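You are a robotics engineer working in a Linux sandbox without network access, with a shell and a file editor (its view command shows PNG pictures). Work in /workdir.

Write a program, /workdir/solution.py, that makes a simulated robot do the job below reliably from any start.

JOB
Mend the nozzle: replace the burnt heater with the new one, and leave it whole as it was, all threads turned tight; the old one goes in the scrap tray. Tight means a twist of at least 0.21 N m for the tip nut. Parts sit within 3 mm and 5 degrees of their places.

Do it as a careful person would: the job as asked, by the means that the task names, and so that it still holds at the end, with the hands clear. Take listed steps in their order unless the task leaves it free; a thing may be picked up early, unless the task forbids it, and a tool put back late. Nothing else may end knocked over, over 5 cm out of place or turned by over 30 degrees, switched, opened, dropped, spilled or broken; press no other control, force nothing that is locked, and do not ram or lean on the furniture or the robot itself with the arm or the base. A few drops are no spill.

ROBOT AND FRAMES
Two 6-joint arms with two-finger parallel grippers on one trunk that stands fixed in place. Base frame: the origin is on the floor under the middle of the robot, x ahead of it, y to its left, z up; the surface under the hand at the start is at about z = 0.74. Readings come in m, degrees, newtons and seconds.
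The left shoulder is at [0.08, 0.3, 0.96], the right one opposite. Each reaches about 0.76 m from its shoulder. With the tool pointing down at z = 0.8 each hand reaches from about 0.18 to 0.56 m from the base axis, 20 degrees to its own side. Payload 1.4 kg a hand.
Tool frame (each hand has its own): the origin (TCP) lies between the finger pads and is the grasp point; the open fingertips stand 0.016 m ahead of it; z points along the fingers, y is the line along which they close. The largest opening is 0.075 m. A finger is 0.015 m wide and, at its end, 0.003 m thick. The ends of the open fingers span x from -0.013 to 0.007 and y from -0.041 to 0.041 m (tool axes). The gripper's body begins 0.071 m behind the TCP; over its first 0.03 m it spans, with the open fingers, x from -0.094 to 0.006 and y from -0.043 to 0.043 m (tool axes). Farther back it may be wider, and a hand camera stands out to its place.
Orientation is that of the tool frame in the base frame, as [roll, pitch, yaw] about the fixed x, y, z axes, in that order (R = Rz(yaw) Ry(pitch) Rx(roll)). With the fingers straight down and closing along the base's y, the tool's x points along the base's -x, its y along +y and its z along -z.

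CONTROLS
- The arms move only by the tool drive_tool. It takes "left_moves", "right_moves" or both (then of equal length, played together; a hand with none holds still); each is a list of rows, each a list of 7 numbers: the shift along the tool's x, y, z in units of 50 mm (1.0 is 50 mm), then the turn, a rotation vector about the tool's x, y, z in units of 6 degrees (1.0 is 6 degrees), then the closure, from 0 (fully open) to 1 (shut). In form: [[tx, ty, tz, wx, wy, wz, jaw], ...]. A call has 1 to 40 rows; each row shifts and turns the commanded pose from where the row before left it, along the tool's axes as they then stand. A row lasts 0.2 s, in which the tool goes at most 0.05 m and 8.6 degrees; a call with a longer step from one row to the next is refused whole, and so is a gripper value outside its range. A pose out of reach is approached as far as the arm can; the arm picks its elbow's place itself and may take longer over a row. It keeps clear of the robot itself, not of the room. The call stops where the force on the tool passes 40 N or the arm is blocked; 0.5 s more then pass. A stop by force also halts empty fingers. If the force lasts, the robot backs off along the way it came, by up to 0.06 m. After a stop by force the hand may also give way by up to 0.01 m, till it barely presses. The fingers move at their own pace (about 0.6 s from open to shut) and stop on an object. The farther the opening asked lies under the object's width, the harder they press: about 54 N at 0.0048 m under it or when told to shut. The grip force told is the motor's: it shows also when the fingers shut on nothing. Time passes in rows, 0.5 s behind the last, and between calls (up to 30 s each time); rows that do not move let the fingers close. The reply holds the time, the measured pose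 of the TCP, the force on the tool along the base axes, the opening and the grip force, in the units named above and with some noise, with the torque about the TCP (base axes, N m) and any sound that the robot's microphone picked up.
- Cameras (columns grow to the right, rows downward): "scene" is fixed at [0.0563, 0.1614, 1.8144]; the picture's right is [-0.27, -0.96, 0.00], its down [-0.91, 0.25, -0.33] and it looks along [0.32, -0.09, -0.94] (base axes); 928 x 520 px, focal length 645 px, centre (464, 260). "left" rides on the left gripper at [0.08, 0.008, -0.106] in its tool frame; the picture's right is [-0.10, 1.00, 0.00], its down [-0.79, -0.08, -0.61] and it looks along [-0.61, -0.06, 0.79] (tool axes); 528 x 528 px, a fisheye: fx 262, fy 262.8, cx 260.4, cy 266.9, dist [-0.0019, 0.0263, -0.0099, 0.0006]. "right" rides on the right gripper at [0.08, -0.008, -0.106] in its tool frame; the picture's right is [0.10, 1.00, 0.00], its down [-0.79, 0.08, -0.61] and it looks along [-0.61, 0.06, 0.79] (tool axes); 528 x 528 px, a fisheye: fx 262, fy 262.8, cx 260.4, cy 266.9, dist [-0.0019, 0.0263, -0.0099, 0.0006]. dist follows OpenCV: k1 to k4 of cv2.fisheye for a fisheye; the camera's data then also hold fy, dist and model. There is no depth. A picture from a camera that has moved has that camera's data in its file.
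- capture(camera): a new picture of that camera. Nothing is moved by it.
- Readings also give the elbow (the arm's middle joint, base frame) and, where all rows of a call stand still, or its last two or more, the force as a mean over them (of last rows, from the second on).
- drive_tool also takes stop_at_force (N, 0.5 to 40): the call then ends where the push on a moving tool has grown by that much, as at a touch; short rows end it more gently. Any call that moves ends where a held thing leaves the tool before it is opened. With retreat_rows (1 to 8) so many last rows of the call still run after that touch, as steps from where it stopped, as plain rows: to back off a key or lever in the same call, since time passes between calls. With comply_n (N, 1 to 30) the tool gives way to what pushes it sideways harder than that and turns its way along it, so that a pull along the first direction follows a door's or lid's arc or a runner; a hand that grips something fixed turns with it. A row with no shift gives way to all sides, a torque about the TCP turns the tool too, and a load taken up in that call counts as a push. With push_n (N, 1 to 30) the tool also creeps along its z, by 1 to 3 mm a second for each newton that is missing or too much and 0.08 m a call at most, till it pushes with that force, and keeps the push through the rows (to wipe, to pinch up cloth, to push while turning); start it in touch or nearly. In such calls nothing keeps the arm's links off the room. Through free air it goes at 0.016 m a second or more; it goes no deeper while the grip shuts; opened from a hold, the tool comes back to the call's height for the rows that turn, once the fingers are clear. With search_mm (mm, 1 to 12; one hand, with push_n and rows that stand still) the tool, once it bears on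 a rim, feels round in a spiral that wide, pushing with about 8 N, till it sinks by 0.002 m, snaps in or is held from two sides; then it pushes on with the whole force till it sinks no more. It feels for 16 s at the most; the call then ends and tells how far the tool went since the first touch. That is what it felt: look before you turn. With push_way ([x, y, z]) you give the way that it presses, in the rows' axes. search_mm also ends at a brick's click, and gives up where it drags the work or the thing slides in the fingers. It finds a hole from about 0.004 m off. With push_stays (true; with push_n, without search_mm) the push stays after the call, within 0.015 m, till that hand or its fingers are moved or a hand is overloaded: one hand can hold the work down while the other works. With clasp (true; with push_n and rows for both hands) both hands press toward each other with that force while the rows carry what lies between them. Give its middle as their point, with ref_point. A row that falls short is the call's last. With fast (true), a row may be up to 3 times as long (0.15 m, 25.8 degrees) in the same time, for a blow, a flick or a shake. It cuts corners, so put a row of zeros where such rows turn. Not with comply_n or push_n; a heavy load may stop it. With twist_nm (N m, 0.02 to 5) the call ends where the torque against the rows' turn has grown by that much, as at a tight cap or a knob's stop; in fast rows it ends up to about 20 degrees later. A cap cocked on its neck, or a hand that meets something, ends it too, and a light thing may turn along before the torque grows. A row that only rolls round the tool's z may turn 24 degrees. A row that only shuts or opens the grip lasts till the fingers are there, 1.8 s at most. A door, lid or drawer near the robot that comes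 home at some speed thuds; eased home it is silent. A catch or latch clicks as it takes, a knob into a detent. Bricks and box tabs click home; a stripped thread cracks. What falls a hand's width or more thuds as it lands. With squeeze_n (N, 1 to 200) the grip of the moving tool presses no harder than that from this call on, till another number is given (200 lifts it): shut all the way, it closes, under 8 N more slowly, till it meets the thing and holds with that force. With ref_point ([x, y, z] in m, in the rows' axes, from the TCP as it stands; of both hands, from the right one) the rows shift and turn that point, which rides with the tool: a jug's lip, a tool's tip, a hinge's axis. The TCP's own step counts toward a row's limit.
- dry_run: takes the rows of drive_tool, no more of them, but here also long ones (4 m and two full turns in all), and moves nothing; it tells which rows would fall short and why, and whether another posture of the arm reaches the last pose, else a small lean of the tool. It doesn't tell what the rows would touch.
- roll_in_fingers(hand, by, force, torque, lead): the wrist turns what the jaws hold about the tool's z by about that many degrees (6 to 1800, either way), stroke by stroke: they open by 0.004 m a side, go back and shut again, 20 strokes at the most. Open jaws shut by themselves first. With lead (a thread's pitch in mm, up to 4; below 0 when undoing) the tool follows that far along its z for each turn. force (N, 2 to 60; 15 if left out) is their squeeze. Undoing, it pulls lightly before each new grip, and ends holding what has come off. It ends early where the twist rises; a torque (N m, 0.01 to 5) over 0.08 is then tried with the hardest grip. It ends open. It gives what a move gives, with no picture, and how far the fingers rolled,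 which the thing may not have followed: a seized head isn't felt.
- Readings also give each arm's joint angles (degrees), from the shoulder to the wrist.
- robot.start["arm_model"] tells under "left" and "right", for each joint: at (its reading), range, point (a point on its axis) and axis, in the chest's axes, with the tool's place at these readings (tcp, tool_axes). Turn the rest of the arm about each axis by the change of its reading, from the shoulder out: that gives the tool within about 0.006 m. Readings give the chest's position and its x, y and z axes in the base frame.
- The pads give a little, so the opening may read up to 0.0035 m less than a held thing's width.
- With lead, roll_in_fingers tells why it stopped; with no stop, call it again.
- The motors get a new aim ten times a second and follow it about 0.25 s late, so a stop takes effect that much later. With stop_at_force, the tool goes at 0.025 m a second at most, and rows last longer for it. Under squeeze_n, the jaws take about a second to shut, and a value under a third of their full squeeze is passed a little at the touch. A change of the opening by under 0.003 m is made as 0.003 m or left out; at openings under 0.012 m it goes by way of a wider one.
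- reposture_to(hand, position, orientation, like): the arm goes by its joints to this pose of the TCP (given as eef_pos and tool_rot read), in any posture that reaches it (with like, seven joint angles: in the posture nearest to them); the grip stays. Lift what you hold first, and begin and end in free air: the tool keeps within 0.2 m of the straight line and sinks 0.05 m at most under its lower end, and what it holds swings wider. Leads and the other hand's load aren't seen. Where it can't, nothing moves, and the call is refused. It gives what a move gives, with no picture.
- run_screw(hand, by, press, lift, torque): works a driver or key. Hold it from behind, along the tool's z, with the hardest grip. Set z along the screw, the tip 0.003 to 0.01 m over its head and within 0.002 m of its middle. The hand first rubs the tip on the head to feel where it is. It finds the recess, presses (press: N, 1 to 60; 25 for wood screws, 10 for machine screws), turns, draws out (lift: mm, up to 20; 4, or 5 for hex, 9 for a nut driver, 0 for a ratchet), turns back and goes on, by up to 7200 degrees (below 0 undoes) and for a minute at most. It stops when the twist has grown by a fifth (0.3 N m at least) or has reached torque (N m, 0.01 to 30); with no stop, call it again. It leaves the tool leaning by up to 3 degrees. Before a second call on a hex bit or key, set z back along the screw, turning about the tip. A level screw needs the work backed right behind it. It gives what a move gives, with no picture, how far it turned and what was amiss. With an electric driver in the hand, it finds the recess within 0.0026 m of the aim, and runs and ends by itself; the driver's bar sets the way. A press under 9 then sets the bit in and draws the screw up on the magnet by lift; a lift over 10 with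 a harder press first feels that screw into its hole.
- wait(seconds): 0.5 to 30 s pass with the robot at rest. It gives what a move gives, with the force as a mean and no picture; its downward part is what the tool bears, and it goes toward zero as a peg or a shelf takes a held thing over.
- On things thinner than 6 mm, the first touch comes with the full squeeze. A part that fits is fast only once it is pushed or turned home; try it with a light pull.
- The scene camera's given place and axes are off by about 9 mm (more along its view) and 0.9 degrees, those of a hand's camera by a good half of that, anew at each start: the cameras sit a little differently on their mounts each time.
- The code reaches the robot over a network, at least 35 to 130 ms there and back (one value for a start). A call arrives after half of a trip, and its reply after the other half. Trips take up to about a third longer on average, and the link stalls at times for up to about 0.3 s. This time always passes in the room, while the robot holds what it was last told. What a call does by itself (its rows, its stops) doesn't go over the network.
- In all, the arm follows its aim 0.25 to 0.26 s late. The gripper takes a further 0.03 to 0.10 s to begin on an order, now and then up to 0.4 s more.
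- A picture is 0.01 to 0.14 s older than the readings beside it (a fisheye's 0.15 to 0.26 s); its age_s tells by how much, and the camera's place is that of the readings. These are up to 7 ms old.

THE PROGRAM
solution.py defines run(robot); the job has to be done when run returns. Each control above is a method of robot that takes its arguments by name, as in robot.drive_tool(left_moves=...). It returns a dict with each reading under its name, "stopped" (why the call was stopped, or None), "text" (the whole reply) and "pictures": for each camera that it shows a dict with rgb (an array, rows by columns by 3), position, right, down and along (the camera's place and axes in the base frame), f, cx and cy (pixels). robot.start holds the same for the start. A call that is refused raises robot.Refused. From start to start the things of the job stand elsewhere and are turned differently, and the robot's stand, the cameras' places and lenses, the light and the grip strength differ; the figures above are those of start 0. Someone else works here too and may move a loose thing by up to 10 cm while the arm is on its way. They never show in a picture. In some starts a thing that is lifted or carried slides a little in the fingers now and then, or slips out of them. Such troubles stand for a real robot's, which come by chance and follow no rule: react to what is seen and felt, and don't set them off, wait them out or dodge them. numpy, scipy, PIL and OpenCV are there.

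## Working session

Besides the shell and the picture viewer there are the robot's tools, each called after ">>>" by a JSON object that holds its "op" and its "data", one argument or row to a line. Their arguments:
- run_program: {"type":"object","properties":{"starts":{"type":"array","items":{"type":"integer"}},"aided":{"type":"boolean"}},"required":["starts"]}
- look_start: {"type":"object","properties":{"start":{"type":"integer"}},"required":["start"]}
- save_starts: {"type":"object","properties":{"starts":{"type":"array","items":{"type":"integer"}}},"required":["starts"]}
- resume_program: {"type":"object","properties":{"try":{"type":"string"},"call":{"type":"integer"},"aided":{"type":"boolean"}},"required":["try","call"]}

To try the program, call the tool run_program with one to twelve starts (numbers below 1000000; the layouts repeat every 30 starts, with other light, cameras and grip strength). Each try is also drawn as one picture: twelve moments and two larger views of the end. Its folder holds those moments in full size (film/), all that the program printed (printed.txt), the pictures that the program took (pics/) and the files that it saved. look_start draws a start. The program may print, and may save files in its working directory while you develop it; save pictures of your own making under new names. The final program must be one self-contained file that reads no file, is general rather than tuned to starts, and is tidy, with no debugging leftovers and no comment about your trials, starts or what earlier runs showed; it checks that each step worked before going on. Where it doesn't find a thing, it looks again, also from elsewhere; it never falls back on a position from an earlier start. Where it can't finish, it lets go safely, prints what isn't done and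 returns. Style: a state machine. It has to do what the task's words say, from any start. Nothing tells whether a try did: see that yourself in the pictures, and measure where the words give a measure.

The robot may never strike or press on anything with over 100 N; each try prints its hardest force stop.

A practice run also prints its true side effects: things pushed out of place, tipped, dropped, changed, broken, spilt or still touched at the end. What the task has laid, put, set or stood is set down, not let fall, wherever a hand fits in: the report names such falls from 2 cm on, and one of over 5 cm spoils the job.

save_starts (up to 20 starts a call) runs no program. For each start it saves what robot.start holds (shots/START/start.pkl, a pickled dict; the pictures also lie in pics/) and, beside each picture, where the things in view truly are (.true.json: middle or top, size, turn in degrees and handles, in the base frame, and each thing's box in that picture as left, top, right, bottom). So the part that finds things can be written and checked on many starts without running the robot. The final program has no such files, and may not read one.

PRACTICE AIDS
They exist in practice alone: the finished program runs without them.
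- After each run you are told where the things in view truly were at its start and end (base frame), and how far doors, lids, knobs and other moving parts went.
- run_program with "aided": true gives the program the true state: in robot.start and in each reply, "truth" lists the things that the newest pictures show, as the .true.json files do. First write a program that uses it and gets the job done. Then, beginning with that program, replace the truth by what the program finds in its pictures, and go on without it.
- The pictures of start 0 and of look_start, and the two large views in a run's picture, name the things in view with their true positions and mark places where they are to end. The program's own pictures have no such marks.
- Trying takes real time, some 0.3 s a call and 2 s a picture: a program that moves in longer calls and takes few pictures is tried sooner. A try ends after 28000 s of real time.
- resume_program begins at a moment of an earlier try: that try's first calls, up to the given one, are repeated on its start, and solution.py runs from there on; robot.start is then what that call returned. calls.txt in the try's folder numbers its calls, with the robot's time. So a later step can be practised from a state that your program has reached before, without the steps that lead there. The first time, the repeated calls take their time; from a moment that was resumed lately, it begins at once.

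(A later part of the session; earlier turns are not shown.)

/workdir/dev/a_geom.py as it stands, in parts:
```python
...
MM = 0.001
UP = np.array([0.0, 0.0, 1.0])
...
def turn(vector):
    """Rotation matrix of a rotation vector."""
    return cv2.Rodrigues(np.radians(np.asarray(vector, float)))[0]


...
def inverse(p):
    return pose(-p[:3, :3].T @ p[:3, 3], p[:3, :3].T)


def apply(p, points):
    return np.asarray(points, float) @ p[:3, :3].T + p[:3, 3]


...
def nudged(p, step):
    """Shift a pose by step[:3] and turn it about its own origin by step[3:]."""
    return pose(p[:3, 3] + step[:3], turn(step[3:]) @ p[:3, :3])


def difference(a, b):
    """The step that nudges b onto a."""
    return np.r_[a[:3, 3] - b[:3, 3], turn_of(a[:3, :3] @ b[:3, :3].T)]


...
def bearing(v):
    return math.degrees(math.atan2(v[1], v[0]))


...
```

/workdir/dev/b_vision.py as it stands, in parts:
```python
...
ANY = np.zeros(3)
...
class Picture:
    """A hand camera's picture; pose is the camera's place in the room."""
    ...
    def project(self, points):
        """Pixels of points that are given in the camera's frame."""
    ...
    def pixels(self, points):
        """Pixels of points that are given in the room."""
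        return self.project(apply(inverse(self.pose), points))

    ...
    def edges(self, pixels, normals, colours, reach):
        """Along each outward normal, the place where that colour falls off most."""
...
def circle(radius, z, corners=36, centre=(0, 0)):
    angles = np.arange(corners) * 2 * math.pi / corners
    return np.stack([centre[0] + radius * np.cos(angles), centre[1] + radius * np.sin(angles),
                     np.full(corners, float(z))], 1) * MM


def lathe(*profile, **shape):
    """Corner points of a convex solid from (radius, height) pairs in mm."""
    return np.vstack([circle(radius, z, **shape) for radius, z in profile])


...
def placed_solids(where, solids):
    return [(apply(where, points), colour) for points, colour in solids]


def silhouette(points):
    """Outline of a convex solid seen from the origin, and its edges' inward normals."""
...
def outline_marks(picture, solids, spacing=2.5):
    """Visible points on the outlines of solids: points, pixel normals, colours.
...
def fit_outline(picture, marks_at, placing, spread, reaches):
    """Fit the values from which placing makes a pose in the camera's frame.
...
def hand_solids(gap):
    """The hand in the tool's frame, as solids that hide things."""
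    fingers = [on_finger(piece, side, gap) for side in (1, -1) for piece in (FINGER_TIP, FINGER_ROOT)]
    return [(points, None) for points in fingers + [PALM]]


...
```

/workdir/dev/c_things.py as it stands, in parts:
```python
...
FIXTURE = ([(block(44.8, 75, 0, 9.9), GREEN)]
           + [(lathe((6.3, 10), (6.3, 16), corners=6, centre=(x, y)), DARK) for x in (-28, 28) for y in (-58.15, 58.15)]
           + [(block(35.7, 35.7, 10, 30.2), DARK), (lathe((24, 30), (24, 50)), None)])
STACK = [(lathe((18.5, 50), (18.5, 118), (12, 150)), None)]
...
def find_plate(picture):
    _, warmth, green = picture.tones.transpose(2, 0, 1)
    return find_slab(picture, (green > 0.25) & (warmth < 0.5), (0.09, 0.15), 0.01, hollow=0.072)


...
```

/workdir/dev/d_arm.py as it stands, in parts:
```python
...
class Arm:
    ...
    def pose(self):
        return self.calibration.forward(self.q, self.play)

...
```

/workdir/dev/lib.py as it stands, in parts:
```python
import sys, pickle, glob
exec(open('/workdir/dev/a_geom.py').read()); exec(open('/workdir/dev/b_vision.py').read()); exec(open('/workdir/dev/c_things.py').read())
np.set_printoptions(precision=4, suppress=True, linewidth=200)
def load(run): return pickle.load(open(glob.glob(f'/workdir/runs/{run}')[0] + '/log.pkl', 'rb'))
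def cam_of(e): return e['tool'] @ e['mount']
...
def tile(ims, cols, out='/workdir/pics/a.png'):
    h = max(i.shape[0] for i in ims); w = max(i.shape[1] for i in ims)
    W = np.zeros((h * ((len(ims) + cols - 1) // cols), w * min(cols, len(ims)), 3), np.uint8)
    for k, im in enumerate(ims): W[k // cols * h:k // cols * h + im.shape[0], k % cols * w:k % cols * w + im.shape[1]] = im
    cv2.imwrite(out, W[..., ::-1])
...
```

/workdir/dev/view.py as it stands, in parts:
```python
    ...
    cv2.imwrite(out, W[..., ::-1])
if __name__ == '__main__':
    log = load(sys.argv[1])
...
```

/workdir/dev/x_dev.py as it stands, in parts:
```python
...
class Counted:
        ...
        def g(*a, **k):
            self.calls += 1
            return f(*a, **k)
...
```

>>> {"op": "run_program", "data": {
  "starts": [1,2,3,8,10,14,22,25],
  "aided": true
}}

```text
start 1: the program ran to its end; ended at 25 s after 18 calls; force stops 0; side effects: none; picture: runs/013_start1/film.png
truly, at the start (base frame, m): new heater middle [0.588, 0.097, 0.768], turned -61.0 degrees; shield tube middle [0.48, 0.05, 0.823], turned -90.0 degrees; insulating ring middle [0.48, 0.05, 0.853], turned -90.0 degrees; tip nut middle [0.48, 0.05, 0.865], turned -90.0 degrees; tip cap middle [0.48, 0.05, 0.881], turned -90.0 degrees; burnt heater middle [0.48, 0.05, 0.817], turned -90.0 degrees; scrap top [0.479, -0.153, 0.744], turned 106.0 degrees; scrap tray middle [0.479, -0.153, 0.754], turned 106.0 degrees; core middle [0.249, 0.03, 0.764], turned -78.0 degrees; leaflet middle [0.79, 0.117, 0.873], turned -71.0 degrees
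truly, at the end (base frame, m): new heater middle [0.588, 0.097, 0.768], turned -61.0 degrees; shield tube middle [0.48, 0.05, 0.823], turned -90.0 degrees; insulating ring middle [0.48, 0.05, 0.853], turned -90.0 degrees; tip nut middle [0.48, 0.05, 0.865], turned -90.0 degrees; tip cap middle [0.48, 0.05, 0.881], turned -90.0 degrees; scrap top [0.479, -0.153, 0.744], turned 106.0 degrees; core middle [0.249, 0.03, 0.764], turned -78.0 degrees; scrap tray middle [0.479, -0.153, 0.754], turned 106.0 degrees; leaflet middle [0.79, 0.117, 0.873], turned -71.0 degrees
0.6048574447631836 (array([ 0.0062, -0.0014,  0.0083,  2.2571, -0.1929, -3.6448]), 146, 0.8588235294117647)
N [0.4692 0.0429 0.74  ] 177.64484029040523
  locate s0 step=[-4.4 -4.2 -1.3  0.1 -0.2 -0.1] hits=223 share=0.89
  locate s55 step=[ 0.4  2.5  2.3 -0.1 -0.2 -0.1] hits=243 share=0.87
  locate s-45 step=[ 0.  -1.1 -1.4 -0.8  0.8  0.2] hits=260 share=0.95
  locate s0 step=[-1.4 -2.   0.4  0.5 -1.  -0.1] hits=249 share=0.88
0.5458462834358215 (array([-0.0292, -0.0313,  0.0144,  0.8041, -4.5353,  0.7195]), 108, 0.8059701492537313)
  locate s20 step=[-0.8  0.8  0.1  0.1 -1.2 -0.6] hits=153 share=0.80
  locate s-25 step=[-0.7  1.4 -1.1 -0.4  0.3  0.2] hits=185 share=0.86

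start 2: the program ran to its end; ended at 25 s after 18 calls; force stops 0; side effects: none; picture: runs/013_start2/film.png
truly, at the start (base frame, m): new heater middle [0.557, -0.076, 0.768], turned -3.0 degrees; shield tube middle [0.48, 0.05, 0.823], turned -90.0 degrees; insulating ring middle [0.48, 0.05, 0.853], turned -90.0 degrees; tip nut middle [0.48, 0.05, 0.865], turned -90.0 degrees; tip cap middle [0.48, 0.05, 0.881], turned -90.0 degrees; burnt heater middle [0.48, 0.05, 0.817], turned -90.0 degrees; scrap top [0.5, -0.23, 0.744], turned -90.0 degrees; scrap tray middle [0.5, -0.23, 0.754], turned -90.0 degrees; core middle [0.249, 0.03, 0.764], turned -78.0 degrees; leaflet middle [0.697, 0.001, 0.873], turned -87.0 degrees
truly, at the end (base frame, m): new heater middle [0.557, -0.076, 0.768], turned -3.0 degrees; shield tube middle [0.48, 0.05, 0.823], turned -90.0 degrees; insulating ring middle [0.48, 0.05, 0.853], turned -90.0 degrees; tip nut middle [0.48, 0.05, 0.865], turned -90.0 degrees; tip cap middle [0.48, 0.05, 0.881], turned -90.0 degrees; scrap top [0.5, -0.23, 0.744], turned -90.0 degrees; core middle [0.249, 0.03, 0.764], turned -78.0 degrees; scrap tray middle [0.5, -0.23, 0.754], turned -90.0 degrees; leaflet middle [0.697, 0.001, 0.873], turned -87.0 degrees
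0.6959745287895203 (array([-0.0202,  0.0145,  0.0125, -0.4821, -1.3581,  0.3056]), 142, 0.8875)
N [0.4713 0.049  0.74  ] -0.30557517392107736
  locate s0 step=[-2.4 -2.8 -2.3 -0.2 -1.   0.1] hits=215 share=0.89
  locate s55 step=[-0.5  0.   0.6 -0.  -0.5  0.1] hits=243 share=0.89
  locate s-45 step=[ 0.2 -0.3 -0.6 -0.5  0.2  0.1] hits=256 share=0.97
  locate s0 step=[-0.  -0.2  0.5  0.3 -0.4 -0.3] hits=233 share=0.88
0.602480411529541 (array([ 0.0099, -0.0397,  0.0106,  2.3018,  0.4494,  5.2731]), 100, 0.7633587786259542)
  locate s20 step=[ 5.6 -1.7 -3.7  0.1  0.4  0.7] hits=141 share=0.71
  locate s-25 step=[ 0.4  1.6 -0.6 -0.3 -0.3 -0.1] hits=191 share=0.89

start 3: the program ran to its end; ended at 25 s after 18 calls; force stops 0; side effects: none; picture: runs/013_start3/film.png
truly, at the start (base frame, m): new heater middle [0.646, -0.066, 0.768], turned 50.0 degrees; shield tube middle [0.48, 0.1, 0.823], turned -90.0 degrees; insulating ring middle [0.48, 0.1, 0.853], turned -90.0 degrees; tip nut middle [0.48, 0.1, 0.865], turned -90.0 degrees; tip cap middle [0.48, 0.1, 0.881], turned -90.0 degrees; burnt heater middle [0.48, 0.1, 0.817], turned -90.0 degrees; scrap top [0.5, -0.18, 0.744], turned -90.0 degrees; scrap tray middle [0.5, -0.18, 0.754], turned -90.0 degrees; leaflet middle [0.675, 0.215, 0.873], turned -93.0 degrees; core middle [0.249, 0.08, 0.764], turned -78.0 degrees
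truly, at the end (base frame, m): new heater middle [0.646, -0.066, 0.768], turned 50.0 degrees; shield tube middle [0.48, 0.1, 0.823], turned -90.0 degrees; insulating ring middle [0.48, 0.1, 0.853], turned -90.0 degrees; tip nut middle [0.48, 0.1, 0.865], turned -90.0 degrees; tip cap middle [0.48, 0.1, 0.881], turned -90.0 degrees; burnt heater middle [0.48, 0.1, 0.817], turned -90.0 degrees; scrap top [0.5, -0.18, 0.744], turned -90.0 degrees; core middle [0.249, 0.08, 0.764], turned -78.0 degrees; scrap tray middle [0.5, -0.18, 0.754], turned -90.0 degrees; leaflet middle [0.675, 0.215, 0.873], turned -93.0 degrees
0.7137385010719299 (array([-0.0146, -0.0089,  0.0123,  2.5122, -1.1848,  0.9312]), 161, 0.875)
N [0.4808 0.1072 0.74  ] 5.068808071817276
  locate s0 step=[ 5.1  1.4 -3.   0.6 -1.5  0.3] hits=222 share=0.89
  locate s55 step=[-1.   0.9  0.4  0.1  0.1 -0.1] hits=244 share=0.89
  locate s-45 step=[ 1.6 -0.  -0.2 -1.  -0.3  0.1] hits=256 share=0.96
  locate s0 step=[-2.2 -1.1  0.7  0.6 -0.6 -0.3] hits=240 share=0.86
0.4645552933216095 (array([ 0.0113,  0.0008,  0.0057, -2.61  ,  0.5577,  1.9049]), 102, 0.8571428571428571)
  locate s20 step=[-3.8 -2.8  1.5 -0.5  0.8  0.2] hits=168 share=0.86
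  locate s-25 step=[ 0.8  0.6 -1.1  0.  -0.1  0.2] hits=218 share=0.99

start 8: the program ran to its end; ended at 25 s after 18 calls; force stops 0; side effects: none; picture: runs/013_start8/film.png
truly, at the start (base frame, m): new heater middle [0.407, 0.176, 0.768], turned 140.0 degrees; shield tube middle [0.48, 0.15, 0.823], turned -90.0 degrees; insulating ring middle [0.48, 0.15, 0.853], turned -90.0 degrees; tip nut middle [0.48, 0.15, 0.865], turned -90.0 degrees; tip cap middle [0.48, 0.15, 0.881], turned -90.0 degrees; burnt heater middle [0.48, 0.15, 0.817], turned -90.0 degrees; scrap top [0.529, -0.044, 0.744], turned -3.0 degrees; core middle [0.249, 0.13, 0.764], turned -78.0 degrees; scrap tray middle [0.529, -0.044, 0.754], turned -3.0 degrees; leaflet middle [0.731, 0.116, 0.873], turned -94.0 degrees
truly, at the end (base frame, m): new heater middle [0.407, 0.176, 0.768], turned 140.0 degrees; shield tube middle [0.48, 0.15, 0.823], turned -90.0 degrees; insulating ring middle [0.48, 0.15, 0.853], turned -90.0 degrees; tip nut middle [0.48, 0.15, 0.865], turned -90.0 degrees; tip cap middle [0.48, 0.15, 0.881], turned -90.0 degrees; burnt heater middle [0.48, 0.15, 0.817], turned -90.0 degrees; scrap top [0.529, -0.044, 0.744], turned -3.0 degrees; core middle [0.249, 0.13, 0.764], turned -78.0 degrees; scrap tray middle [0.529, -0.044, 0.754], turned -3.0 degrees; leaflet middle [0.731, 0.116, 0.873], turned -94.0 degrees
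0.706108570098877 (array([-0.024 ,  0.0169,  0.0113, -3.4052, -2.4809, -0.3377]), 180, 0.8571428571428571)
N [0.4763 0.1556 0.74  ] 0.33772809961934785
  locate s0 step=[ 0.2  2.  -2.3 -0.  -0.5  0. ] hits=214 share=0.84
  locate s55 step=[-0.   2.5  0.7  0.2  0.4 -0. ] hits=229 share=0.85
  locate s-45 step=[-1.3 -0.4  0.3 -1.  -0.2  0.2] hits=220 share=0.90
  locate s0 step=[ 0.1 -1.6  0.1  0.5 -0.7 -0.2] hits=249 share=0.86
0.46516868472099304 (array([-0.0083, -0.006 , -0.0009, -0.3278, -2.7781,  1.4232]), 35, 0.2892561983471074)
  locate s20 step=[  5.8   5.2 -11.8   1.2  -2.1   0.2] hits=38 share=0.19
  locate s-25 step=[ 9.8  7.6 -7.   1.9 -2.5 -0. ] hits=41 share=0.19

start 10: the program ran to its end; ended at 24 s after 18 calls; force stops 0; side effects: none; picture: runs/013_start10/film.png
truly, at the start (base frame, m): new heater middle [0.533, -0.028, 0.768], turned 2.0 degrees; shield tube middle [0.48, 0.1, 0.823], turned -90.0 degrees; insulating ring middle [0.48, 0.1, 0.853], turned -90.0 degrees; tip nut middle [0.48, 0.1, 0.865], turned -90.0 degrees; tip cap middle [0.48, 0.1, 0.881], turned -90.0 degrees; burnt heater middle [0.48, 0.1, 0.817], turned -90.0 degrees; scrap top [0.5, -0.18, 0.744], turned -90.0 degrees; scrap tray middle [0.5, -0.18, 0.754], turned -90.0 degrees; core middle [0.249, 0.08, 0.764], turned -78.0 degrees; leaflet middle [0.727, 0.07, 0.873], turned -108.0 degrees
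truly, at the end (base frame, m): new heater middle [0.533, -0.028, 0.768], turned 2.0 degrees; shield tube middle [0.48, 0.1, 0.823], turned -90.0 degrees; insulating ring middle [0.48, 0.1, 0.853], turned -90.0 degrees; tip nut middle [0.48, 0.1, 0.865], turned -90.0 degrees; tip cap middle [0.48, 0.1, 0.881], turned -90.0 degrees; scrap top [0.5, -0.18, 0.744], turned -90.0 degrees; core middle [0.249, 0.08, 0.764], turned -78.0 degrees; scrap tray middle [0.5, -0.18, 0.754], turned -90.0 degrees; leaflet middle [0.727, 0.07, 0.873], turned -108.0 degrees
0.7072032690048218 (array([-0.0173,  0.0101,  0.0138, -0.3307, -2.1187, -0.528 ]), 171, 0.8814432989690721)
N [0.4744 0.1028 0.74  ] 0.5279794167807904
  locate s0 step=[-1.4 -0.4 -3.5 -0.1 -0.9  0.1] hits=236 share=0.89
  locate s55 step=[-0.1  1.7  1.3  0.   0.1 -0.1] hits=256 share=0.89
  locate s-45 step=[-1.9  0.4 -0.6 -1.3 -1.1  0.4] hits=241 share=0.91
  locate s0 step=[ 2.5 -2.1  0.5  0.6  0.1 -0.5] hits=239 share=0.82
0.5871468186378479 (array([ 0.0093, -0.0228,  0.0079,  0.4464,  0.6957,  2.8088]), 94, 0.746031746031746)
  locate s20 step=[  1.3 -11.9  -3.1   0.3   1.8   1.1] hits=171 share=0.89
  locate s-25 step=[ 1.7 -0.5 -0.2  0.2  0.   0.1] hits=219 share=0.99

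start 14: the program ran to its end; ended at 27 s after 18 calls; force stops 0; side effects: none; picture: runs/013_start14/film.png
truly, at the start (base frame, m): new heater middle [0.381, 0.079, 0.768], turned 6.0 degrees; shield tube middle [0.48, 0.05, 0.823], turned -90.0 degrees; insulating ring middle [0.48, 0.05, 0.853], turned -90.0 degrees; tip nut middle [0.48, 0.05, 0.865], turned -90.0 degrees; tip cap middle [0.48, 0.05, 0.881], turned -90.0 degrees; burnt heater middle [0.48, 0.05, 0.817], turned -90.0 degrees; scrap top [0.5, -0.23, 0.744], turned -90.0 degrees; scrap tray middle [0.5, -0.23, 0.754], turned -90.0 degrees; core middle [0.249, 0.03, 0.764], turned -78.0 degrees
truly, at the end (base frame, m): new heater middle [0.381, 0.079, 0.768], turned 6.0 degrees; shield tube middle [0.48, 0.05, 0.823], turned -90.0 degrees; insulating ring middle [0.48, 0.05, 0.853], turned -90.0 degrees; tip nut middle [0.48, 0.05, 0.865], turned -90.0 degrees; tip cap middle [0.48, 0.05, 0.881], turned -90.0 degrees; burnt heater middle [0.48, 0.05, 0.817], turned -90.0 degrees; scrap top [0.5, -0.23, 0.744], turned -90.0 degrees; core middle [0.249, 0.03, 0.764], turned -78.0 degrees; scrap tray middle [0.5, -0.23, 0.754], turned -90.0 degrees; leaflet middle [0.801, -0.037, 0.873], turned -73.0 degrees
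0.5924571752548218 (array([-0.0098, -0.0153,  0.0076,  2.8206, -0.7506,  0.939 ]), 147, 0.8802395209580839)
N [0.471  0.0457 0.74  ] -0.9390249285098217
  locate s0 step=[-3.9 -2.6  0.3  0.1 -0.7  0.3] hits=220 share=0.90
  locate s55 step=[-1.3 -0.4  1.   0.4 -0.3 -0.1] hits=249 share=0.90
  locate s-45 step=[ 0.1  0.8 -0.  -1.1  0.1  0. ] hits=266 share=0.98
  locate s0 step=[-0.2 -2.3  0.2  0.5 -0.3 -0.1] hits=245 share=0.90
0.5550784468650818 (array([-0.0193, -0.0069,  0.007 , -0.407 , -1.0431, -1.7373]), 120, 0.8571428571428571)
  locate s20 step=[-4.   0.1  1.9 -0.2  0.  -0.2] hits=168 share=0.86
  locate s-25 step=[ 0.3  0.1 -0.4 -0.  -0.2 -0.1] hits=218 share=0.99

start 22: the program ran to its end; ended at 26 s after 18 calls; force stops 0; side effects: none; picture: runs/013_start22/film.png
truly, at the start (base frame, m): new heater middle [0.469, 0.06, 0.768], turned -126.0 degrees; shield tube middle [0.48, 0.15, 0.823], turned -90.0 degrees; insulating ring middle [0.48, 0.15, 0.853], turned -90.0 degrees; tip nut middle [0.48, 0.15, 0.865], turned -90.0 degrees; tip cap middle [0.48, 0.15, 0.881], turned -90.0 degrees; burnt heater middle [0.48, 0.15, 0.817], turned -90.0 degrees; scrap top [0.567, -0.042, 0.744], turned 88.0 degrees; core middle [0.249, 0.13, 0.764], turned -78.0 degrees; scrap tray middle [0.567, -0.042, 0.754], turned 88.0 degrees; leaflet middle [0.762, 0.278, 0.873], turned -110.0 degrees
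truly, at the end (base frame, m): new heater middle [0.469, 0.06, 0.768], turned -126.0 degrees; shield tube middle [0.48, 0.15, 0.823], turned -90.0 degrees; insulating ring middle [0.48, 0.15, 0.853], turned -90.0 degrees; tip nut middle [0.48, 0.15, 0.865], turned -90.0 degrees; tip cap middle [0.48, 0.15, 0.881], turned -90.0 degrees; burnt heater middle [0.48, 0.15, 0.817], turned -90.0 degrees; scrap top [0.567, -0.042, 0.744], turned 88.0 degrees; core middle [0.249, 0.13, 0.764], turned -78.0 degrees; scrap tray middle [0.567, -0.042, 0.754], turned 88.0 degrees; leaflet middle [0.762, 0.278, 0.873], turned -110.0 degrees
0.7508100271224976 (array([-0.0317, -0.0137,  0.0111,  2.6429, -3.6682,  4.7153]), 189, 0.8669724770642202)
N [0.4744 0.1537 0.74  ] 1.2847369724305653
  locate s0 step=[ 0.3  0.2 -0.5  0.4 -0.8  0.2] hits=237 share=0.89
  locate s55 step=[-0.7  1.1  1.3 -0.1  0.2 -0.1] hits=232 share=0.84
  locate s-45 step=[-3.1  1.1 -0.  -1.3 -1.1  0.3] hits=227 share=0.90
  locate s0 step=[ 3.6 -2.3 -0.1  0.5  0.3 -0.2] hits=258 share=0.87
0.31087008118629456 (array([-0.0127, -0.0014, -0.0059,  0.2566,  1.4887, -2.8466]), 41, 0.3178294573643411)
  locate s20 step=[ 6.6  0.5 -5.4  1.2 -2.5 -3. ] hits=37 share=0.18
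  locate s-25 step=[ 6.2 -1.4  2.6  2.6 -3.   0.5] hits=19 share=0.08

start 25: the program crashed; ended at 19 s after 14 calls; force stops 0; side effects: none; picture: runs/013_start25/film.png
truly, at the start (base frame, m): new heater middle [0.608, 0.128, 0.768], turned 6.0 degrees; shield tube middle [0.48, 0.2, 0.823], turned -90.0 degrees; insulating ring middle [0.48, 0.2, 0.853], turned -90.0 degrees; tip nut middle [0.48, 0.2, 0.865], turned -90.0 degrees; tip cap middle [0.48, 0.2, 0.881], turned -90.0 degrees; burnt heater middle [0.48, 0.2, 0.817], turned -90.0 degrees; scrap top [0.546, 0.021, 0.744], turned 96.0 degrees; core middle [0.249, 0.18, 0.764], turned -78.0 degrees; scrap tray middle [0.546, 0.021, 0.754], turned 96.0 degrees; leaflet middle [0.795, 0.15, 0.873], turned -97.0 degrees
truly, at the end (base frame, m): new heater middle [0.608, 0.128, 0.768], turned 6.0 degrees; shield tube middle [0.48, 0.2, 0.823], turned -90.0 degrees; insulating ring middle [0.48, 0.2, 0.853], turned -90.0 degrees; tip nut middle [0.48, 0.2, 0.865], turned -90.0 degrees; tip cap middle [0.48, 0.2, 0.881], turned -90.0 degrees; burnt heater middle [0.48, 0.2, 0.817], turned -90.0 degrees; scrap top [0.546, 0.021, 0.744], turned 96.0 degrees; core middle [0.249, 0.18, 0.764], turned -78.0 degrees; scrap tray middle [0.546, 0.021, 0.754], turned 96.0 degrees
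0.8038169145584106 (array([-0.0219, -0.0028,  0.0091,  0.5486, -2.5317,  1.7933]), 206, 0.8803418803418803)
N [0.4732 0.1998 0.74  ] -1.793313829755723
  locate s0 step=[ 0.3 -0.2  0.7 -0.1 -0.4 -0.1] hits=237 share=0.87
  locate s55 step=[-1.2 -0.4 -0.3  0.4 -0.5 -0.1] hits=243 share=0.90
  locate s-45 step=[-0.8 -0.5  0.6 -0.5 -0.2  0.7] hits=228 share=0.89
  locate s0 step=[ 1.  -1.4  0.2 -0.  -0.1 -0.7] hits=275 share=0.90
0.5321792364120483 (array([-0.0006, -0.0276,  0.0082, -0.3063, -3.1826,  2.8179]), 59, 0.59)
Traceback (most recent call last):
  File "solution.py", line 669, in run
    try: body(Counted(robot))
         ~~~~^^^^^^^^^^^^^^^^
  File "solution.py", line 692, in body
    R.move(hand_at(n + [0, 0, 0.2] - back * direction(hr), hr + dh, 22), rest=1); locate(R, N, f's{dh}', reaches=(20, 12, 8, 5, 3, 2, 2))
    ~~~~~~^^^^^^^^^^^^^^^^^^^^^^^^^^^^^^^^^^^^^^^^^^^^^^^^^^^^^^^^^^^^^^^^^^^^^^
  File "solution.py", line 595, in move
    return self.follow(self.line(goals, step, swing), **options)
                       ~~~~~~~~~^^^^^^^^^^^^^^^^^^^^
  File "solution.py", line 578, in line
    raise Trouble(f"the {self.side} hand can't reach {goal[:3, 3].round(3)}")
<run_path>.Trouble: the right hand can't reach [0.396 0.105 0.946]
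```

```bash
cd /workdir/dev; cat >> lib.py <<'EOF'
def pic_of(e):
    p = Picture(e['pic']); p.pose = cam_of(e); p.covers = placed_solids(inverse(e['mount']), hand_solids(e['gap'])); return p
def draw(pic, solids, where, box=(0,0,528,528), z=1):
    pts,_,_ = outline_marks(pic, placed_solids(inverse(pic.pose)@where, solids) + pic.covers)
    im = cv2.resize((255*(pic.rgb[box[1]:box[3], box[0]:box[2]]/255)**.75).astype(np.uint8), None, fx=z, fy=z, interpolation=cv2.INTER_CUBIC)
    for p in (pic.project(pts) - box[:2] + .5)*z - .5: cv2.circle(im, (int(round(p[0])), int(round(p[1]))), 0 if z < 3 else 1, (255,0,255), -1)
    return im
EOF
cat > t2.py <<'EOF'
from lib import *
ims=[]
for s in (8,22,25):
    log=load(f'013_start{s}'); e=log[5]; pic=pic_of(e); g,sc=find_plate(pic); print(g[:3,3],bearing(g[:3,0]),sc)
    ims.append(draw(pic,FIXTURE+STACK,g,(180,140,400,320),1.9))
for s in (8,22,25):
    log=load(f'013_start{s}'); e=log[1]; pic=pic_of(e)
    ims.append(draw(pic,FIXTURE+STACK,e['N'],(0,0,528,400),.8))
tile(ims,3)
EOF
python3 t2.py
```

```text
[0.436 0.092 0.74 ] 0.0 0.46516868472099304
[0.412 0.1   0.74 ] 0.0 0.31087008118629456
[0.432 0.176 0.74 ] 6.000000000000001 0.5321792364120483
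```

View /workdir/pics/a.png

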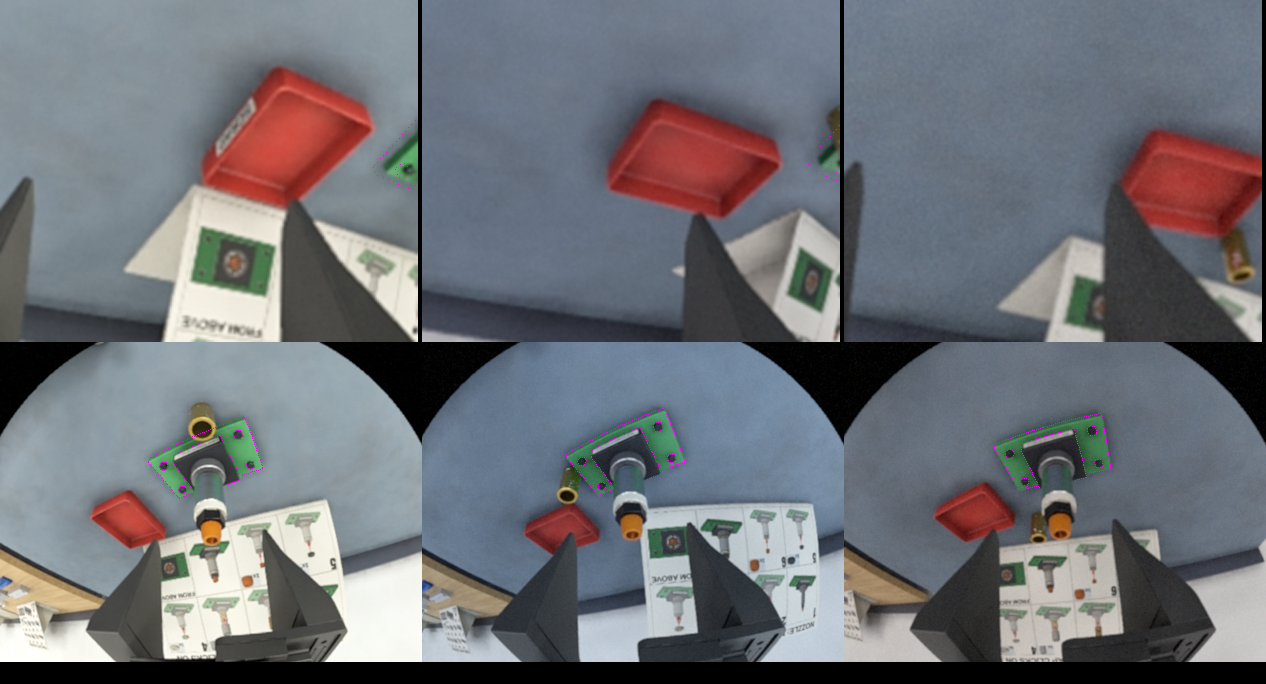

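```bash
cd /workdir/dev; cat > t2.py <<'EOF'
from lib import *
for s in (1,2,3,8,10,14,22,25):
    tr=pickle.load(open(f'/workdir/runs/013_start{s}/trace.pkl','rb'))
    for side in ('left','right'):
        R=[];S=[]
        for t in tr:
            if t['side']!=side: continue
            p=np.vstack([t['start'],t['path']]); d=p[-1]-p[-2]
            R.append(p[-1]-t['q']); S.append(np.where(np.abs(d)>.15,np.sign(d),np.nan))
        R=np.array(R);S=np.array(S)
        print(s,side,'short by',np.nanmean(R*S,0).round(2),'mean',R.mean(0).round(2),'sd',R.std(0).round(2))
EOF
python3 t2.py
```

```text
1 left short by [-0.05 -0.01  0.07 -0.02 -0.12 -0.05] mean [ 0.01 -0.05 -0.04  0.01 -0.01  0.03] sd [0.09 0.17 0.19 0.23 0.21 0.06]
1 right short by [-0.26 -0.13  0.03 -0.04 -0.1  -0.07] mean [-0.07 -0.01 -0.12  0.05  0.12  0.1 ] sd [0.26 0.15 0.11 0.22 0.24 0.1 ]
2 left short by [-0.09 -0.09  0.06 -0.14 -0.21  0.05] mean [-0.03 -0.1  -0.11  0.01 -0.09  0.14] sd [0.13 0.17 0.17 0.28 0.25 0.12]
2 right short by [ 0.02 -0.16 -0.11 -0.07 -0.1   0.02] mean [ 0.07  0.09 -0.24  0.06  0.16  0.09] sd [0.1  0.28 0.36 0.24 0.15 0.1 ]
3 left short by [-0.06 -0.09  0.04  0.03 -0.08  0.09] mean [ 0.01  0.02 -0.04  0.06 -0.02  0.05] sd [0.13 0.25 0.25 0.25 0.1  0.13]
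3 right short by [-0.04 -0.01  0.4   0.31  0.08  0.22] mean [-0.09  0.19 -0.49  0.34  0.02 -0.14] sd [0.1  0.32 0.48 0.35 0.13 0.29]
8 left short by [-0.19  0.07  0.19  0.03 -0.31 -0.14] mean [-0.15 -0.02 -0.19  0.05 -0.24 -0.02] sd [0.16 0.13 0.21 0.27 0.21 0.18]
8 right short by [-0.14 -0.21 -0.1  -0.19 -0.18  0.01] mean [-0.02 -0.16 -0.05  0.06  0.14  0.02] sd [0.16 0.2  0.23 0.2  0.18 0.16]
10 left short by [-0.07 -0.17  0.04  0.03 -0.1  -0.08] mean [-0.02 -0.11 -0.05  0.02 -0.15  0.09] sd [0.13 0.18 0.28 0.26 0.19 0.14]
10 right short by [-0.16 -0.09 -0.1  -0.14 -0.09 -0.1 ] mean [-0.   -0.22  0.16 -0.15  0.16  0.17] sd [0.2  0.13 0.39 0.29 0.1  0.13]
14 left short by [-0.12 -0.15 -0.19 -0.1   0.09  0.06] mean [-0.16 -0.07 -0.01 -0.11 -0.08  0.04] sd [0.08 0.16 0.41 0.26 0.2  0.12]
14 right short by [-0.11 -0.09  0.26  0.06  0.01  0.12] mean [-0.12 -0.01 -0.14 -0.04  0.19 -0.05] sd [0.14 0.11 0.26 0.26 0.21 0.2 ]
22 left short by [-0.12 -0.06 -0.15 -0.13 -0.09 -0.02] mean [ 0.03 -0.27  0.29 -0.18 -0.09  0.03] sd [0.16 0.27 0.2  0.12 0.13 0.12]
22 right short by [-0.25 -0.43 -0.4  -0.05 -0.05  0.09] mean [-0.22 -0.09  0.1  -0.28  0.05 -0.06] sd [0.2  0.48 0.46 0.15 0.31 0.18]
25 left short by [-0.08 -0.04  0.03 -0.   -0.21 -0.03] mean [-0.03 -0.01 -0.14 -0.01 -0.01  0.08] sd [0.12 0.14 0.26 0.18 0.3  0.16]
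25 right short by [-0.26 -0.24 -0.05 -0.25 -0.21  0.02] mean [ 0.01  0.1  -0.35  0.25  0.26 -0.02] sd [0.26 0.24 0.05 0.17 0.04 0.08]
```

```bash
cd /workdir/dev; cat > c_parts.py <<'EOF'
class Part:
    """A part with a bore. Its frame lies on its axis, at its lower end (sizes in mm).

    tone is its lightness, warmth and greenness against the table's, with their leeway.
    """

    def __init__(self, name, profile, bores, seat, grip, tone, leeway, corners=36):
        self.name, self.corners = name, corners
        self.hull = lathe(*profile, corners=corners)
        self.ends = [[circle(radius, z, corners), circle(bore, z)]
                     for (radius, z), bore in zip((profile[0], profile[-1]), bores)]
        self.radius = max(radius for radius, _ in profile) * MM
        self.width = 2 * self.radius * math.cos(math.pi / corners)
        self.height, self.seat, self.grip = profile[-1][1] * MM, seat * MM, grip * MM
        self.tone, self.leeway = np.array(tone), np.array(leeway)

    def solids(self, where):
        """Its body, and the rim and bore of the end that faces the camera."""
        level = inverse(where)[2, 3]
        end = self.ends[0] if level < 0 else self.ends[1] if level > self.height else []
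        return [(apply(where, points), ANY) for points in [self.hull] + end]

    def middle(self, where):
        return apply(where, self.height / 2 * UP)

    def likeness(self, picture):
        return np.exp(-0.5 * (((picture.tones - self.tone) / self.leeway) ** 2).sum(2))


CAP = Part("tip cap", [(11, 0), (11, 10), (9.3, 17)], (6.2, 5.4), 132, 9, (0, 1.6, 0), (0.5, 0.5, 0.25))
NUT = Part("tip nut", [(16.7, 0), (16.7, 13)], (9.4, 9.4), 118, 9.5, (-1, 0.2, 0), (0.5, 0.2, 0.12), corners=6)
RING = Part("insulating ring", [(18.5, 0), (18.5, 10)], (11.3, 11.3), 108, 8.5, (0.6, 0.4, 0), (0.35, 0.2, 0.12))
TUBE = Part("shield tube", [(18.5, 0), (18.5, 50)], (16, 11.3), 58, 36, (0, 0.1, 0), (0.9, 0.25, 0.15))
OLD_HEATER = Part("burnt heater", [(15, 0), (15, 55)], (11.3, 11.3), 50, 41, (-1, 0.7, 0), (0.5, 0.3, 0.12))
NEW_HEATER = Part("new heater", [(15, 0), (15, 55)], (11.3, 11.3), 50, 41, (-0.3, 1.1, 0.2), (0.6, 0.35, 0.15))


def fit_part(picture, part, where, spread, reaches, axes=np.eye(3), covers=None):
    """Refine a part's pose; spread is how far it may be off along and about the given axes."""
    centre = pose(part.middle(where), axes)
    own = inverse(centre) @ where
    view = inverse(picture.pose) @ centre
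    covers = picture.covers if covers is None else covers

    def placing(step):
        return view @ nudged(np.eye(4), step) @ own

    def marks_at(placed):
        return outline_marks(picture, part.solids(placed) + covers, spacing=2.0)

    step, hits, share = fit_outline(picture, marks_at, placing, spread, reaches)
    return picture.pose @ placing(step), share if hits > 20 else 0.0


EOF
sed -i "s#exec(open('/workdir/dev/c_things.py').read())#exec(open('/workdir/dev/c_things.py').read()); exec(open('/workdir/dev/c_parts.py').read())#" lib.py
cat >> lib.py <<'EOF'
def draw_part(pic, part, where, z=4, half=50):
    pts,_,_ = outline_marks(pic, part.solids(inverse(pic.pose)@where) + pic.covers, 3)
    c = np.clip(pic.pixels(part.middle(where)).round().astype(int), half, 527-half); box=(c[0]-half,c[1]-half,c[0]+half,c[1]+half)
    im = cv2.resize((255*(pic.rgb[box[1]:box[3], box[0]:box[2]]/255)**.7).astype(np.uint8), None, fx=z, fy=z, interpolation=cv2.INTER_CUBIC)
    for p in (pic.project(pts) - box[:2] + .5)*z - .5: cv2.circle(im, (int(round(p[0])), int(round(p[1]))), 1, (255,0,255), -1)
    return im
def part_by(name): return {p.name:p for p in (CAP,NUT,RING,TUBE,OLD_HEATER,NEW_HEATER)}[name]
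EOF
cat > t2.py <<'EOF'
from lib import *
log=load('010_start0'); n=np.array([.48,.1,.74]); ims=[]
for part,idx in ((RING,(20,22,23,24,26,28)),(TUBE,(30,32,33,34,36)),(OLD_HEATER,(40,42,43,44,46)),(NUT,(15,16,18)),(CAP,(2,3))):
    for i in idx:
        e=log[i]; pic=pic_of(e); t=e['truth'][part.name]
        g=pose(np.array(t['centre'])-part.height/2*UP, turn([0,0,t['yaw']+90]))
        w,share=fit_part(pic,part,g,[4*MM]*3+[4,4,10 if part is NUT else 0],(6,4,3,2,2))
        h=inverse(e['tool'])@w
        print(part.name,i,e['tag'][:8],f'{share:.2f} world',((w[:3,3]-n)*1e3).round(1),np.degrees(w[:2,2]).round(1),'| hand grip pt',(apply(h,part.grip*UP)*1e3).round(1),np.degrees(np.arcsin(h[:2,2])).round(1))
        if i in (22,26,32,36,42,46,16,3): ims.append(draw_part(pic,part,w,2.6,60))
tile(ims,4)
EOF
python3 t2.py
```

```text
insulating ring 20 above in 0.73 world [ -2.3   1.2 109. ] [-0.1 -0.4] | hand grip pt [25.4 -2.6 59.8] [-20.   -0.2]
insulating ring 22 at insul 0.63 world [ -0.7   0.6 107.8] [ 1.9 -1.2] | hand grip pt [-1.7 -0.7  5.1] [-21.7  -0.5]
insulating ring 23 gripped 0.57 world [ -4.4   3.3 110.6] [ 3.5 -1.5] | hand grip pt [ 1.6 -0.   1. ] [-23.4   0. ]
insulating ring 24 lifted 0.92 world [ -1.2  -0.1 157.5] [ 1.3 -0.1] | hand grip pt [-1.  -0.1  4.2] [-20.9   0.2]
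insulating ring 26 lifted 0.89 world [ -2.    0.7 174.5] [ 1.6 -0.4] | hand grip pt [-0.8 -0.   3.9] [-21.1   0.3]
insulating ring 28 over 0.87 world [ -3.5 160.2  14.5] [ 0.4 -1.5] | hand grip pt [-1.3 -0.1  4.7] [-20.4  -0.2]
shield tube 30 above sh 0.65 world [-0.1 -0.1 55.9] [-0.6  0.4] | hand grip pt [35.  -0.3 92.6] [-19.4  -1.9]
shield tube 32 at shiel 0.63 world [ 0.7 -0.4 56.4] [-0.8  0.5] | hand grip pt [ 0.1 -0.6 12.7] [-18.7  -0.1]
shield tube 33 gripped 0.66 world [-0.3  1.2 59. ] [-2.1  0.7] | hand grip pt [ 1.5 -0.1  9.5] [-17.4  -0.4]
shield tube 34 lifted 0.82 world [ -1.3   1.6 110.4] [ 0.5 -0.5] | hand grip pt [-0.1 -0.1 12.2] [-19.8  -0.3]
shield tube 36 lifted 0.78 world [ -3.4   2.3 129.7] [ 1.  -0.7] | hand grip pt [-0.1 -0.1 12.1] [-19.8  -0.3]
burnt heater 40 above bu 0.61 world [-0.  -0.1 47.8] [-0.3  0.2] | hand grip pt [ 34.9  -6.5 102. ] [-19.5  -0.8]
burnt heater 42 at burnt 0.63 world [-0.   0.1 49.6] [-0.6  0.4] | hand grip pt [ 1.4  0.1 13.5] [-19.1   0.2]
burnt heater 43 gripped 0.60 world [-0.   0.2 50.6] [-0.5  0.1] | hand grip pt [-1.1 -0.2  9.2] [-19.2   0. ]
burnt heater 44 lifted 0.78 world [ -0.2  -0.1 105.1] [ 1.1 -0.4] | hand grip pt [-2.6 -0.2 12.2] [-20.4   0.2]
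burnt heater 46 lifted 0.63 world [ -3.9   1.7 129.5] [-0.4  0.4] | hand grip pt [-0.5 -0.   7.9] [-18.3   0.3]
tip nut 15 pulled 0.95 world [ -0.6   0.6 135.6] [ 1.1 -1.6] | hand grip pt [-0.6 -0.2  7.8] [-13.5  -0.9]
tip nut 16 nut off 0.93 world [ -1.1   1.4 149. ] [ 0.8 -2.5] | hand grip pt [-0.6 -0.2  7.9] [-13.   -0.5]
tip nut 18 over 0.95 world [-62.9 197.7   4.3] [-2.6 -1. ] | hand grip pt [-1.  -0.3  8.7] [-11.6  -1.2]
tip cap 2 above 0.76 world [ -2.8   1.3 133.1] [ 7.6 -4. ] | hand grip pt [ 8.7  1.5 37.6] [-23.5  -0.1]
tip cap 3 over 0.72 world [-96.7 154.4   3.9] [0.7 1. ] | hand grip pt [ 2.3 -0.   5.7] [-13.4  -0.5]
```

View /workdir/pics/a.png

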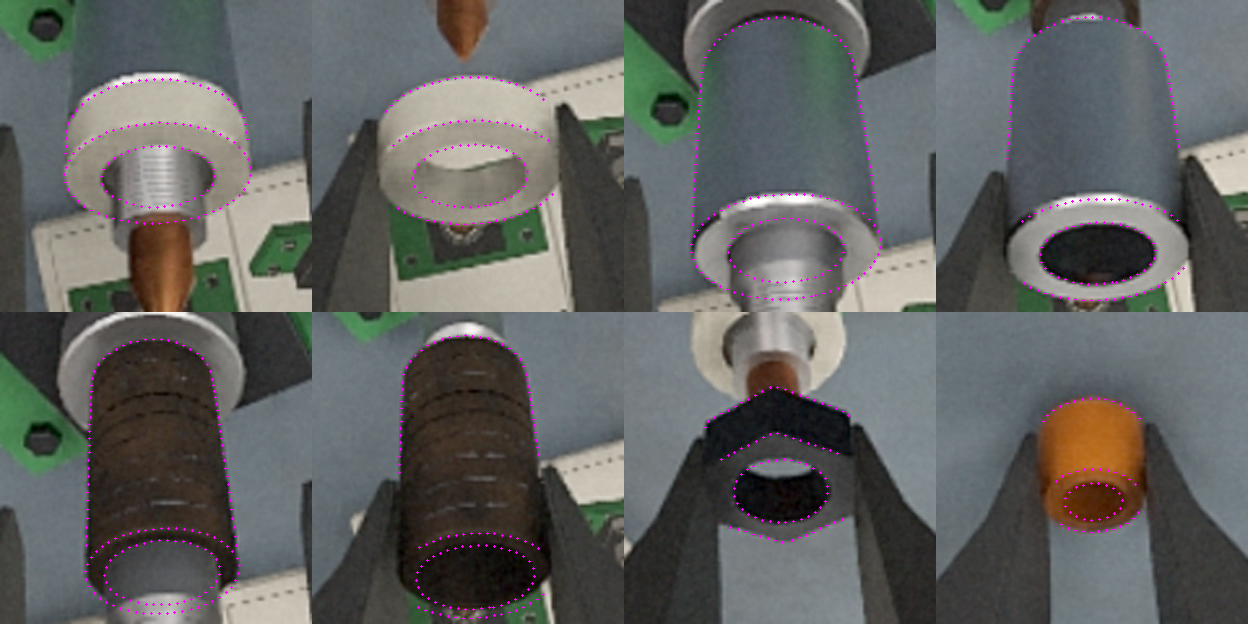

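```bash
cd /workdir/dev; python3 - <<'EOF'
s=open('c_parts.py').read()
s=s.replace('''        self.ends = [[circle(radius, z, corners), circle(bore, z)]
                     for (radius, z), bore in zip((profile[0], profile[-1]), bores)]
''','''        self.bores = [circle(bores[0], 0), circle(bores[1], profile[-1][1])]
''')
s=s.replace('''        """Its body, and the rim and bore of the end that faces the camera."""
        level = inverse(where)[2, 3]
        end = self.ends[0] if level < 0 else self.ends[1] if level > self.height else []
        return [(apply(where, points), ANY) for points in [self.hull] + end]''','''        """Its body, and the bore of the end that faces the camera."""
        level = inverse(where)[2, 3]
        bore = self.bores[:1] if level < 0 else self.bores[1:] if level > self.height else []
        return [(apply(where, points), ANY) for points in [self.hull] + bore]''')
open('c_parts.py','w').write(s)
EOF
cat > t3.py <<'EOF'
from lib import *
from scipy.optimize import least_squares
log=load('010_start0'); n=np.array([.48,.1,.74])
POST=lambda z:[(lathe((11,z),(11,115),(9,131),(1,151)),None)]
def bundle(make, d0, sd, items):
    # items: pic, guess, spread(6), axes, covers
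    d=np.array(d0,float); W=[it[1] for it in items]
    for rnd in range(5):
        part=make(d); obs=[]
        for k,(pic,g,spread,axes,cov) in enumerate(items):
            W[k],sh=fit_part(pic,part,g,spread,(4,3,2,2),axes,cov)
            pl=inverse(pic.pose)@W[k]
            pts,nr,col=outline_marks(pic,part.solids(pl)+cov,2.)
            px,f=pic.edges(pic.project(pts),nr,col,2)
            own=apply(inverse(pl),pts)[f]; isb=np.hypot(own[:,0],own[:,1])<(part.radius*.7 if part.name!='h' else .0125)
            obs.append((px[f],nr[f],isb,sh))
        def res(v):
            part=make(v[:len(d)]); out=[(v[:len(d)]-d0)/sd]
            for k,(pic,g,spread,axes,cov) in enumerate(items):
                s=v[len(d)+6*k:][:6]; c=pose(part.middle(g),axes)
                pl=inverse(pic.pose)@c@nudged(np.eye(4),s*spread)@inverse(c)@g; out.append(s)
                px,nr,isb,_=obs[k]
                for (sol,_),m in zip(part.solids(pl),(~isb,isb)):
                    o=silhouette(sol)[0]; o=pic.project(o).astype(np.float32)
                    a=o[None]-px[m][:,None]; e=np.roll(o,-1,0)-o; t=np.clip(-(a*e).sum(2)/(e*e).sum(1),0,1); dd=a+t[...,None]*e
                    j=np.linalg.norm(dd,axis=2).argmin(1); r=(dd[np.arange(len(j)),j]*nr[m]).sum(1)/.35
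                    out.append(np.sign(r)*np.sqrt(np.log1p(r*r))/2)
            return np.concatenate(out)
        v0=np.r_[d,np.concatenate([ (lambda c:difference(inverse(c)@W[k]@inverse(it[1])@c,np.eye(4))/np.maximum(it[2],1e-9))(pose(part.middle(it[1]),it[3])) for k,it in enumerate(items)])]
        sol=least_squares(res,v0,diff_step=None,x_scale=1,max_nfev=8,jac=lambda v:np.stack([(res(v+.02*e)-res(v-.02*e))/.04 for e in np.eye(len(v))],1)); d=sol.x[:len(d)]
    print(d.round(2),[round(o[3],2) for o in obs]); return W
def items(name,part,post,hand,table):
    out=[]
    for i in post+hand+table:
        e=log[i]; pic=pic_of(e); t=e['truth'][name]
        if i in post: g=pose(n+part.seat*UP); sp=[.7*MM]*3+[.3,.3,1e-6]; cov=placed_solids(inverse(pic.pose)@pose(n),POST((part.seat+part.height)/MM))+pic.covers
        else: g=pose(np.array(t['centre'])-part.height/2*UP, turn([0,0,t['yaw']+90])); sp=[3*MM]*3+([1,1] if part is not NUT and part is not CAP else [3,3])+[5 if part is NUT else 1e-6]; cov=pic.covers
        out.append((pic,g,np.array(sp),np.eye(3),cov))
    return out
cyl=lambda nm,H,cn=36:(lambda d:Part(nm,[(d[0]-d[1],0),(d[0],d[1]),(d[0],H-d[1]),(d[0]-d[1],H)],(d[2],d[2]),0,0,0,1,corners=cn))
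if __name__=='__main__':
    print('ring');bundle(cyl('r',10),[18.5,.7,11.3],np.array([.05,1,1]),items(RING.name,RING,[],[24,26,28],[29,39]))
    print('tube');bundle(cyl('t',50),[18.5,.7,11.3],np.array([.05,1,1]),items(TUBE.name,TUBE,[30,32],[34,36],[39,49]))
    print('old');bundle(cyl('h',55),[15,.7,11.3],np.array([.05,1,1]),items(OLD_HEATER.name,OLD_HEATER,[40,42],[44,46],[49]))
    print('nut');bundle(cyl('n',13,6),[16.7,.5,9.4],np.array([.05,1,1]),items(NUT.name,NUT,[],[15,16,18],[19,39,49]))
    print('cap');bundle(lambda d:Part('c',[(11-d[3],0),(11,d[3]),(11,d[0]),(d[1],17)],(6,d[2]),0,0,0,1),[10,9.3,5.4,.5],np.array([3,1,1,1]),items(CAP.name,CAP,[],[3],[4,19,39]))
EOF
time python3 t3.py
```

```text
ring
[18.49  0.26 11.25] [0.94, 0.88, 1.0, 0.99, 0.97]
tube
[18.43  0.42 11.48] [0.74, 0.81, 0.97, 0.93, 0.88, 0.17]
old
[15.04  0.91 11.2 ] [0.91, 0.96, 0.82, 0.82, 0.91]
nut
[16.69  0.38  9.44] [0.99, 0.98, 0.96, 0.97, 0.93, 0.32]
cap
[8.59 9.29 6.11 0.76] [0.97, 0.91, 0.98, 1.0]
real	0m47.614s
user	0m58.223s
sys	0m0.279s
```

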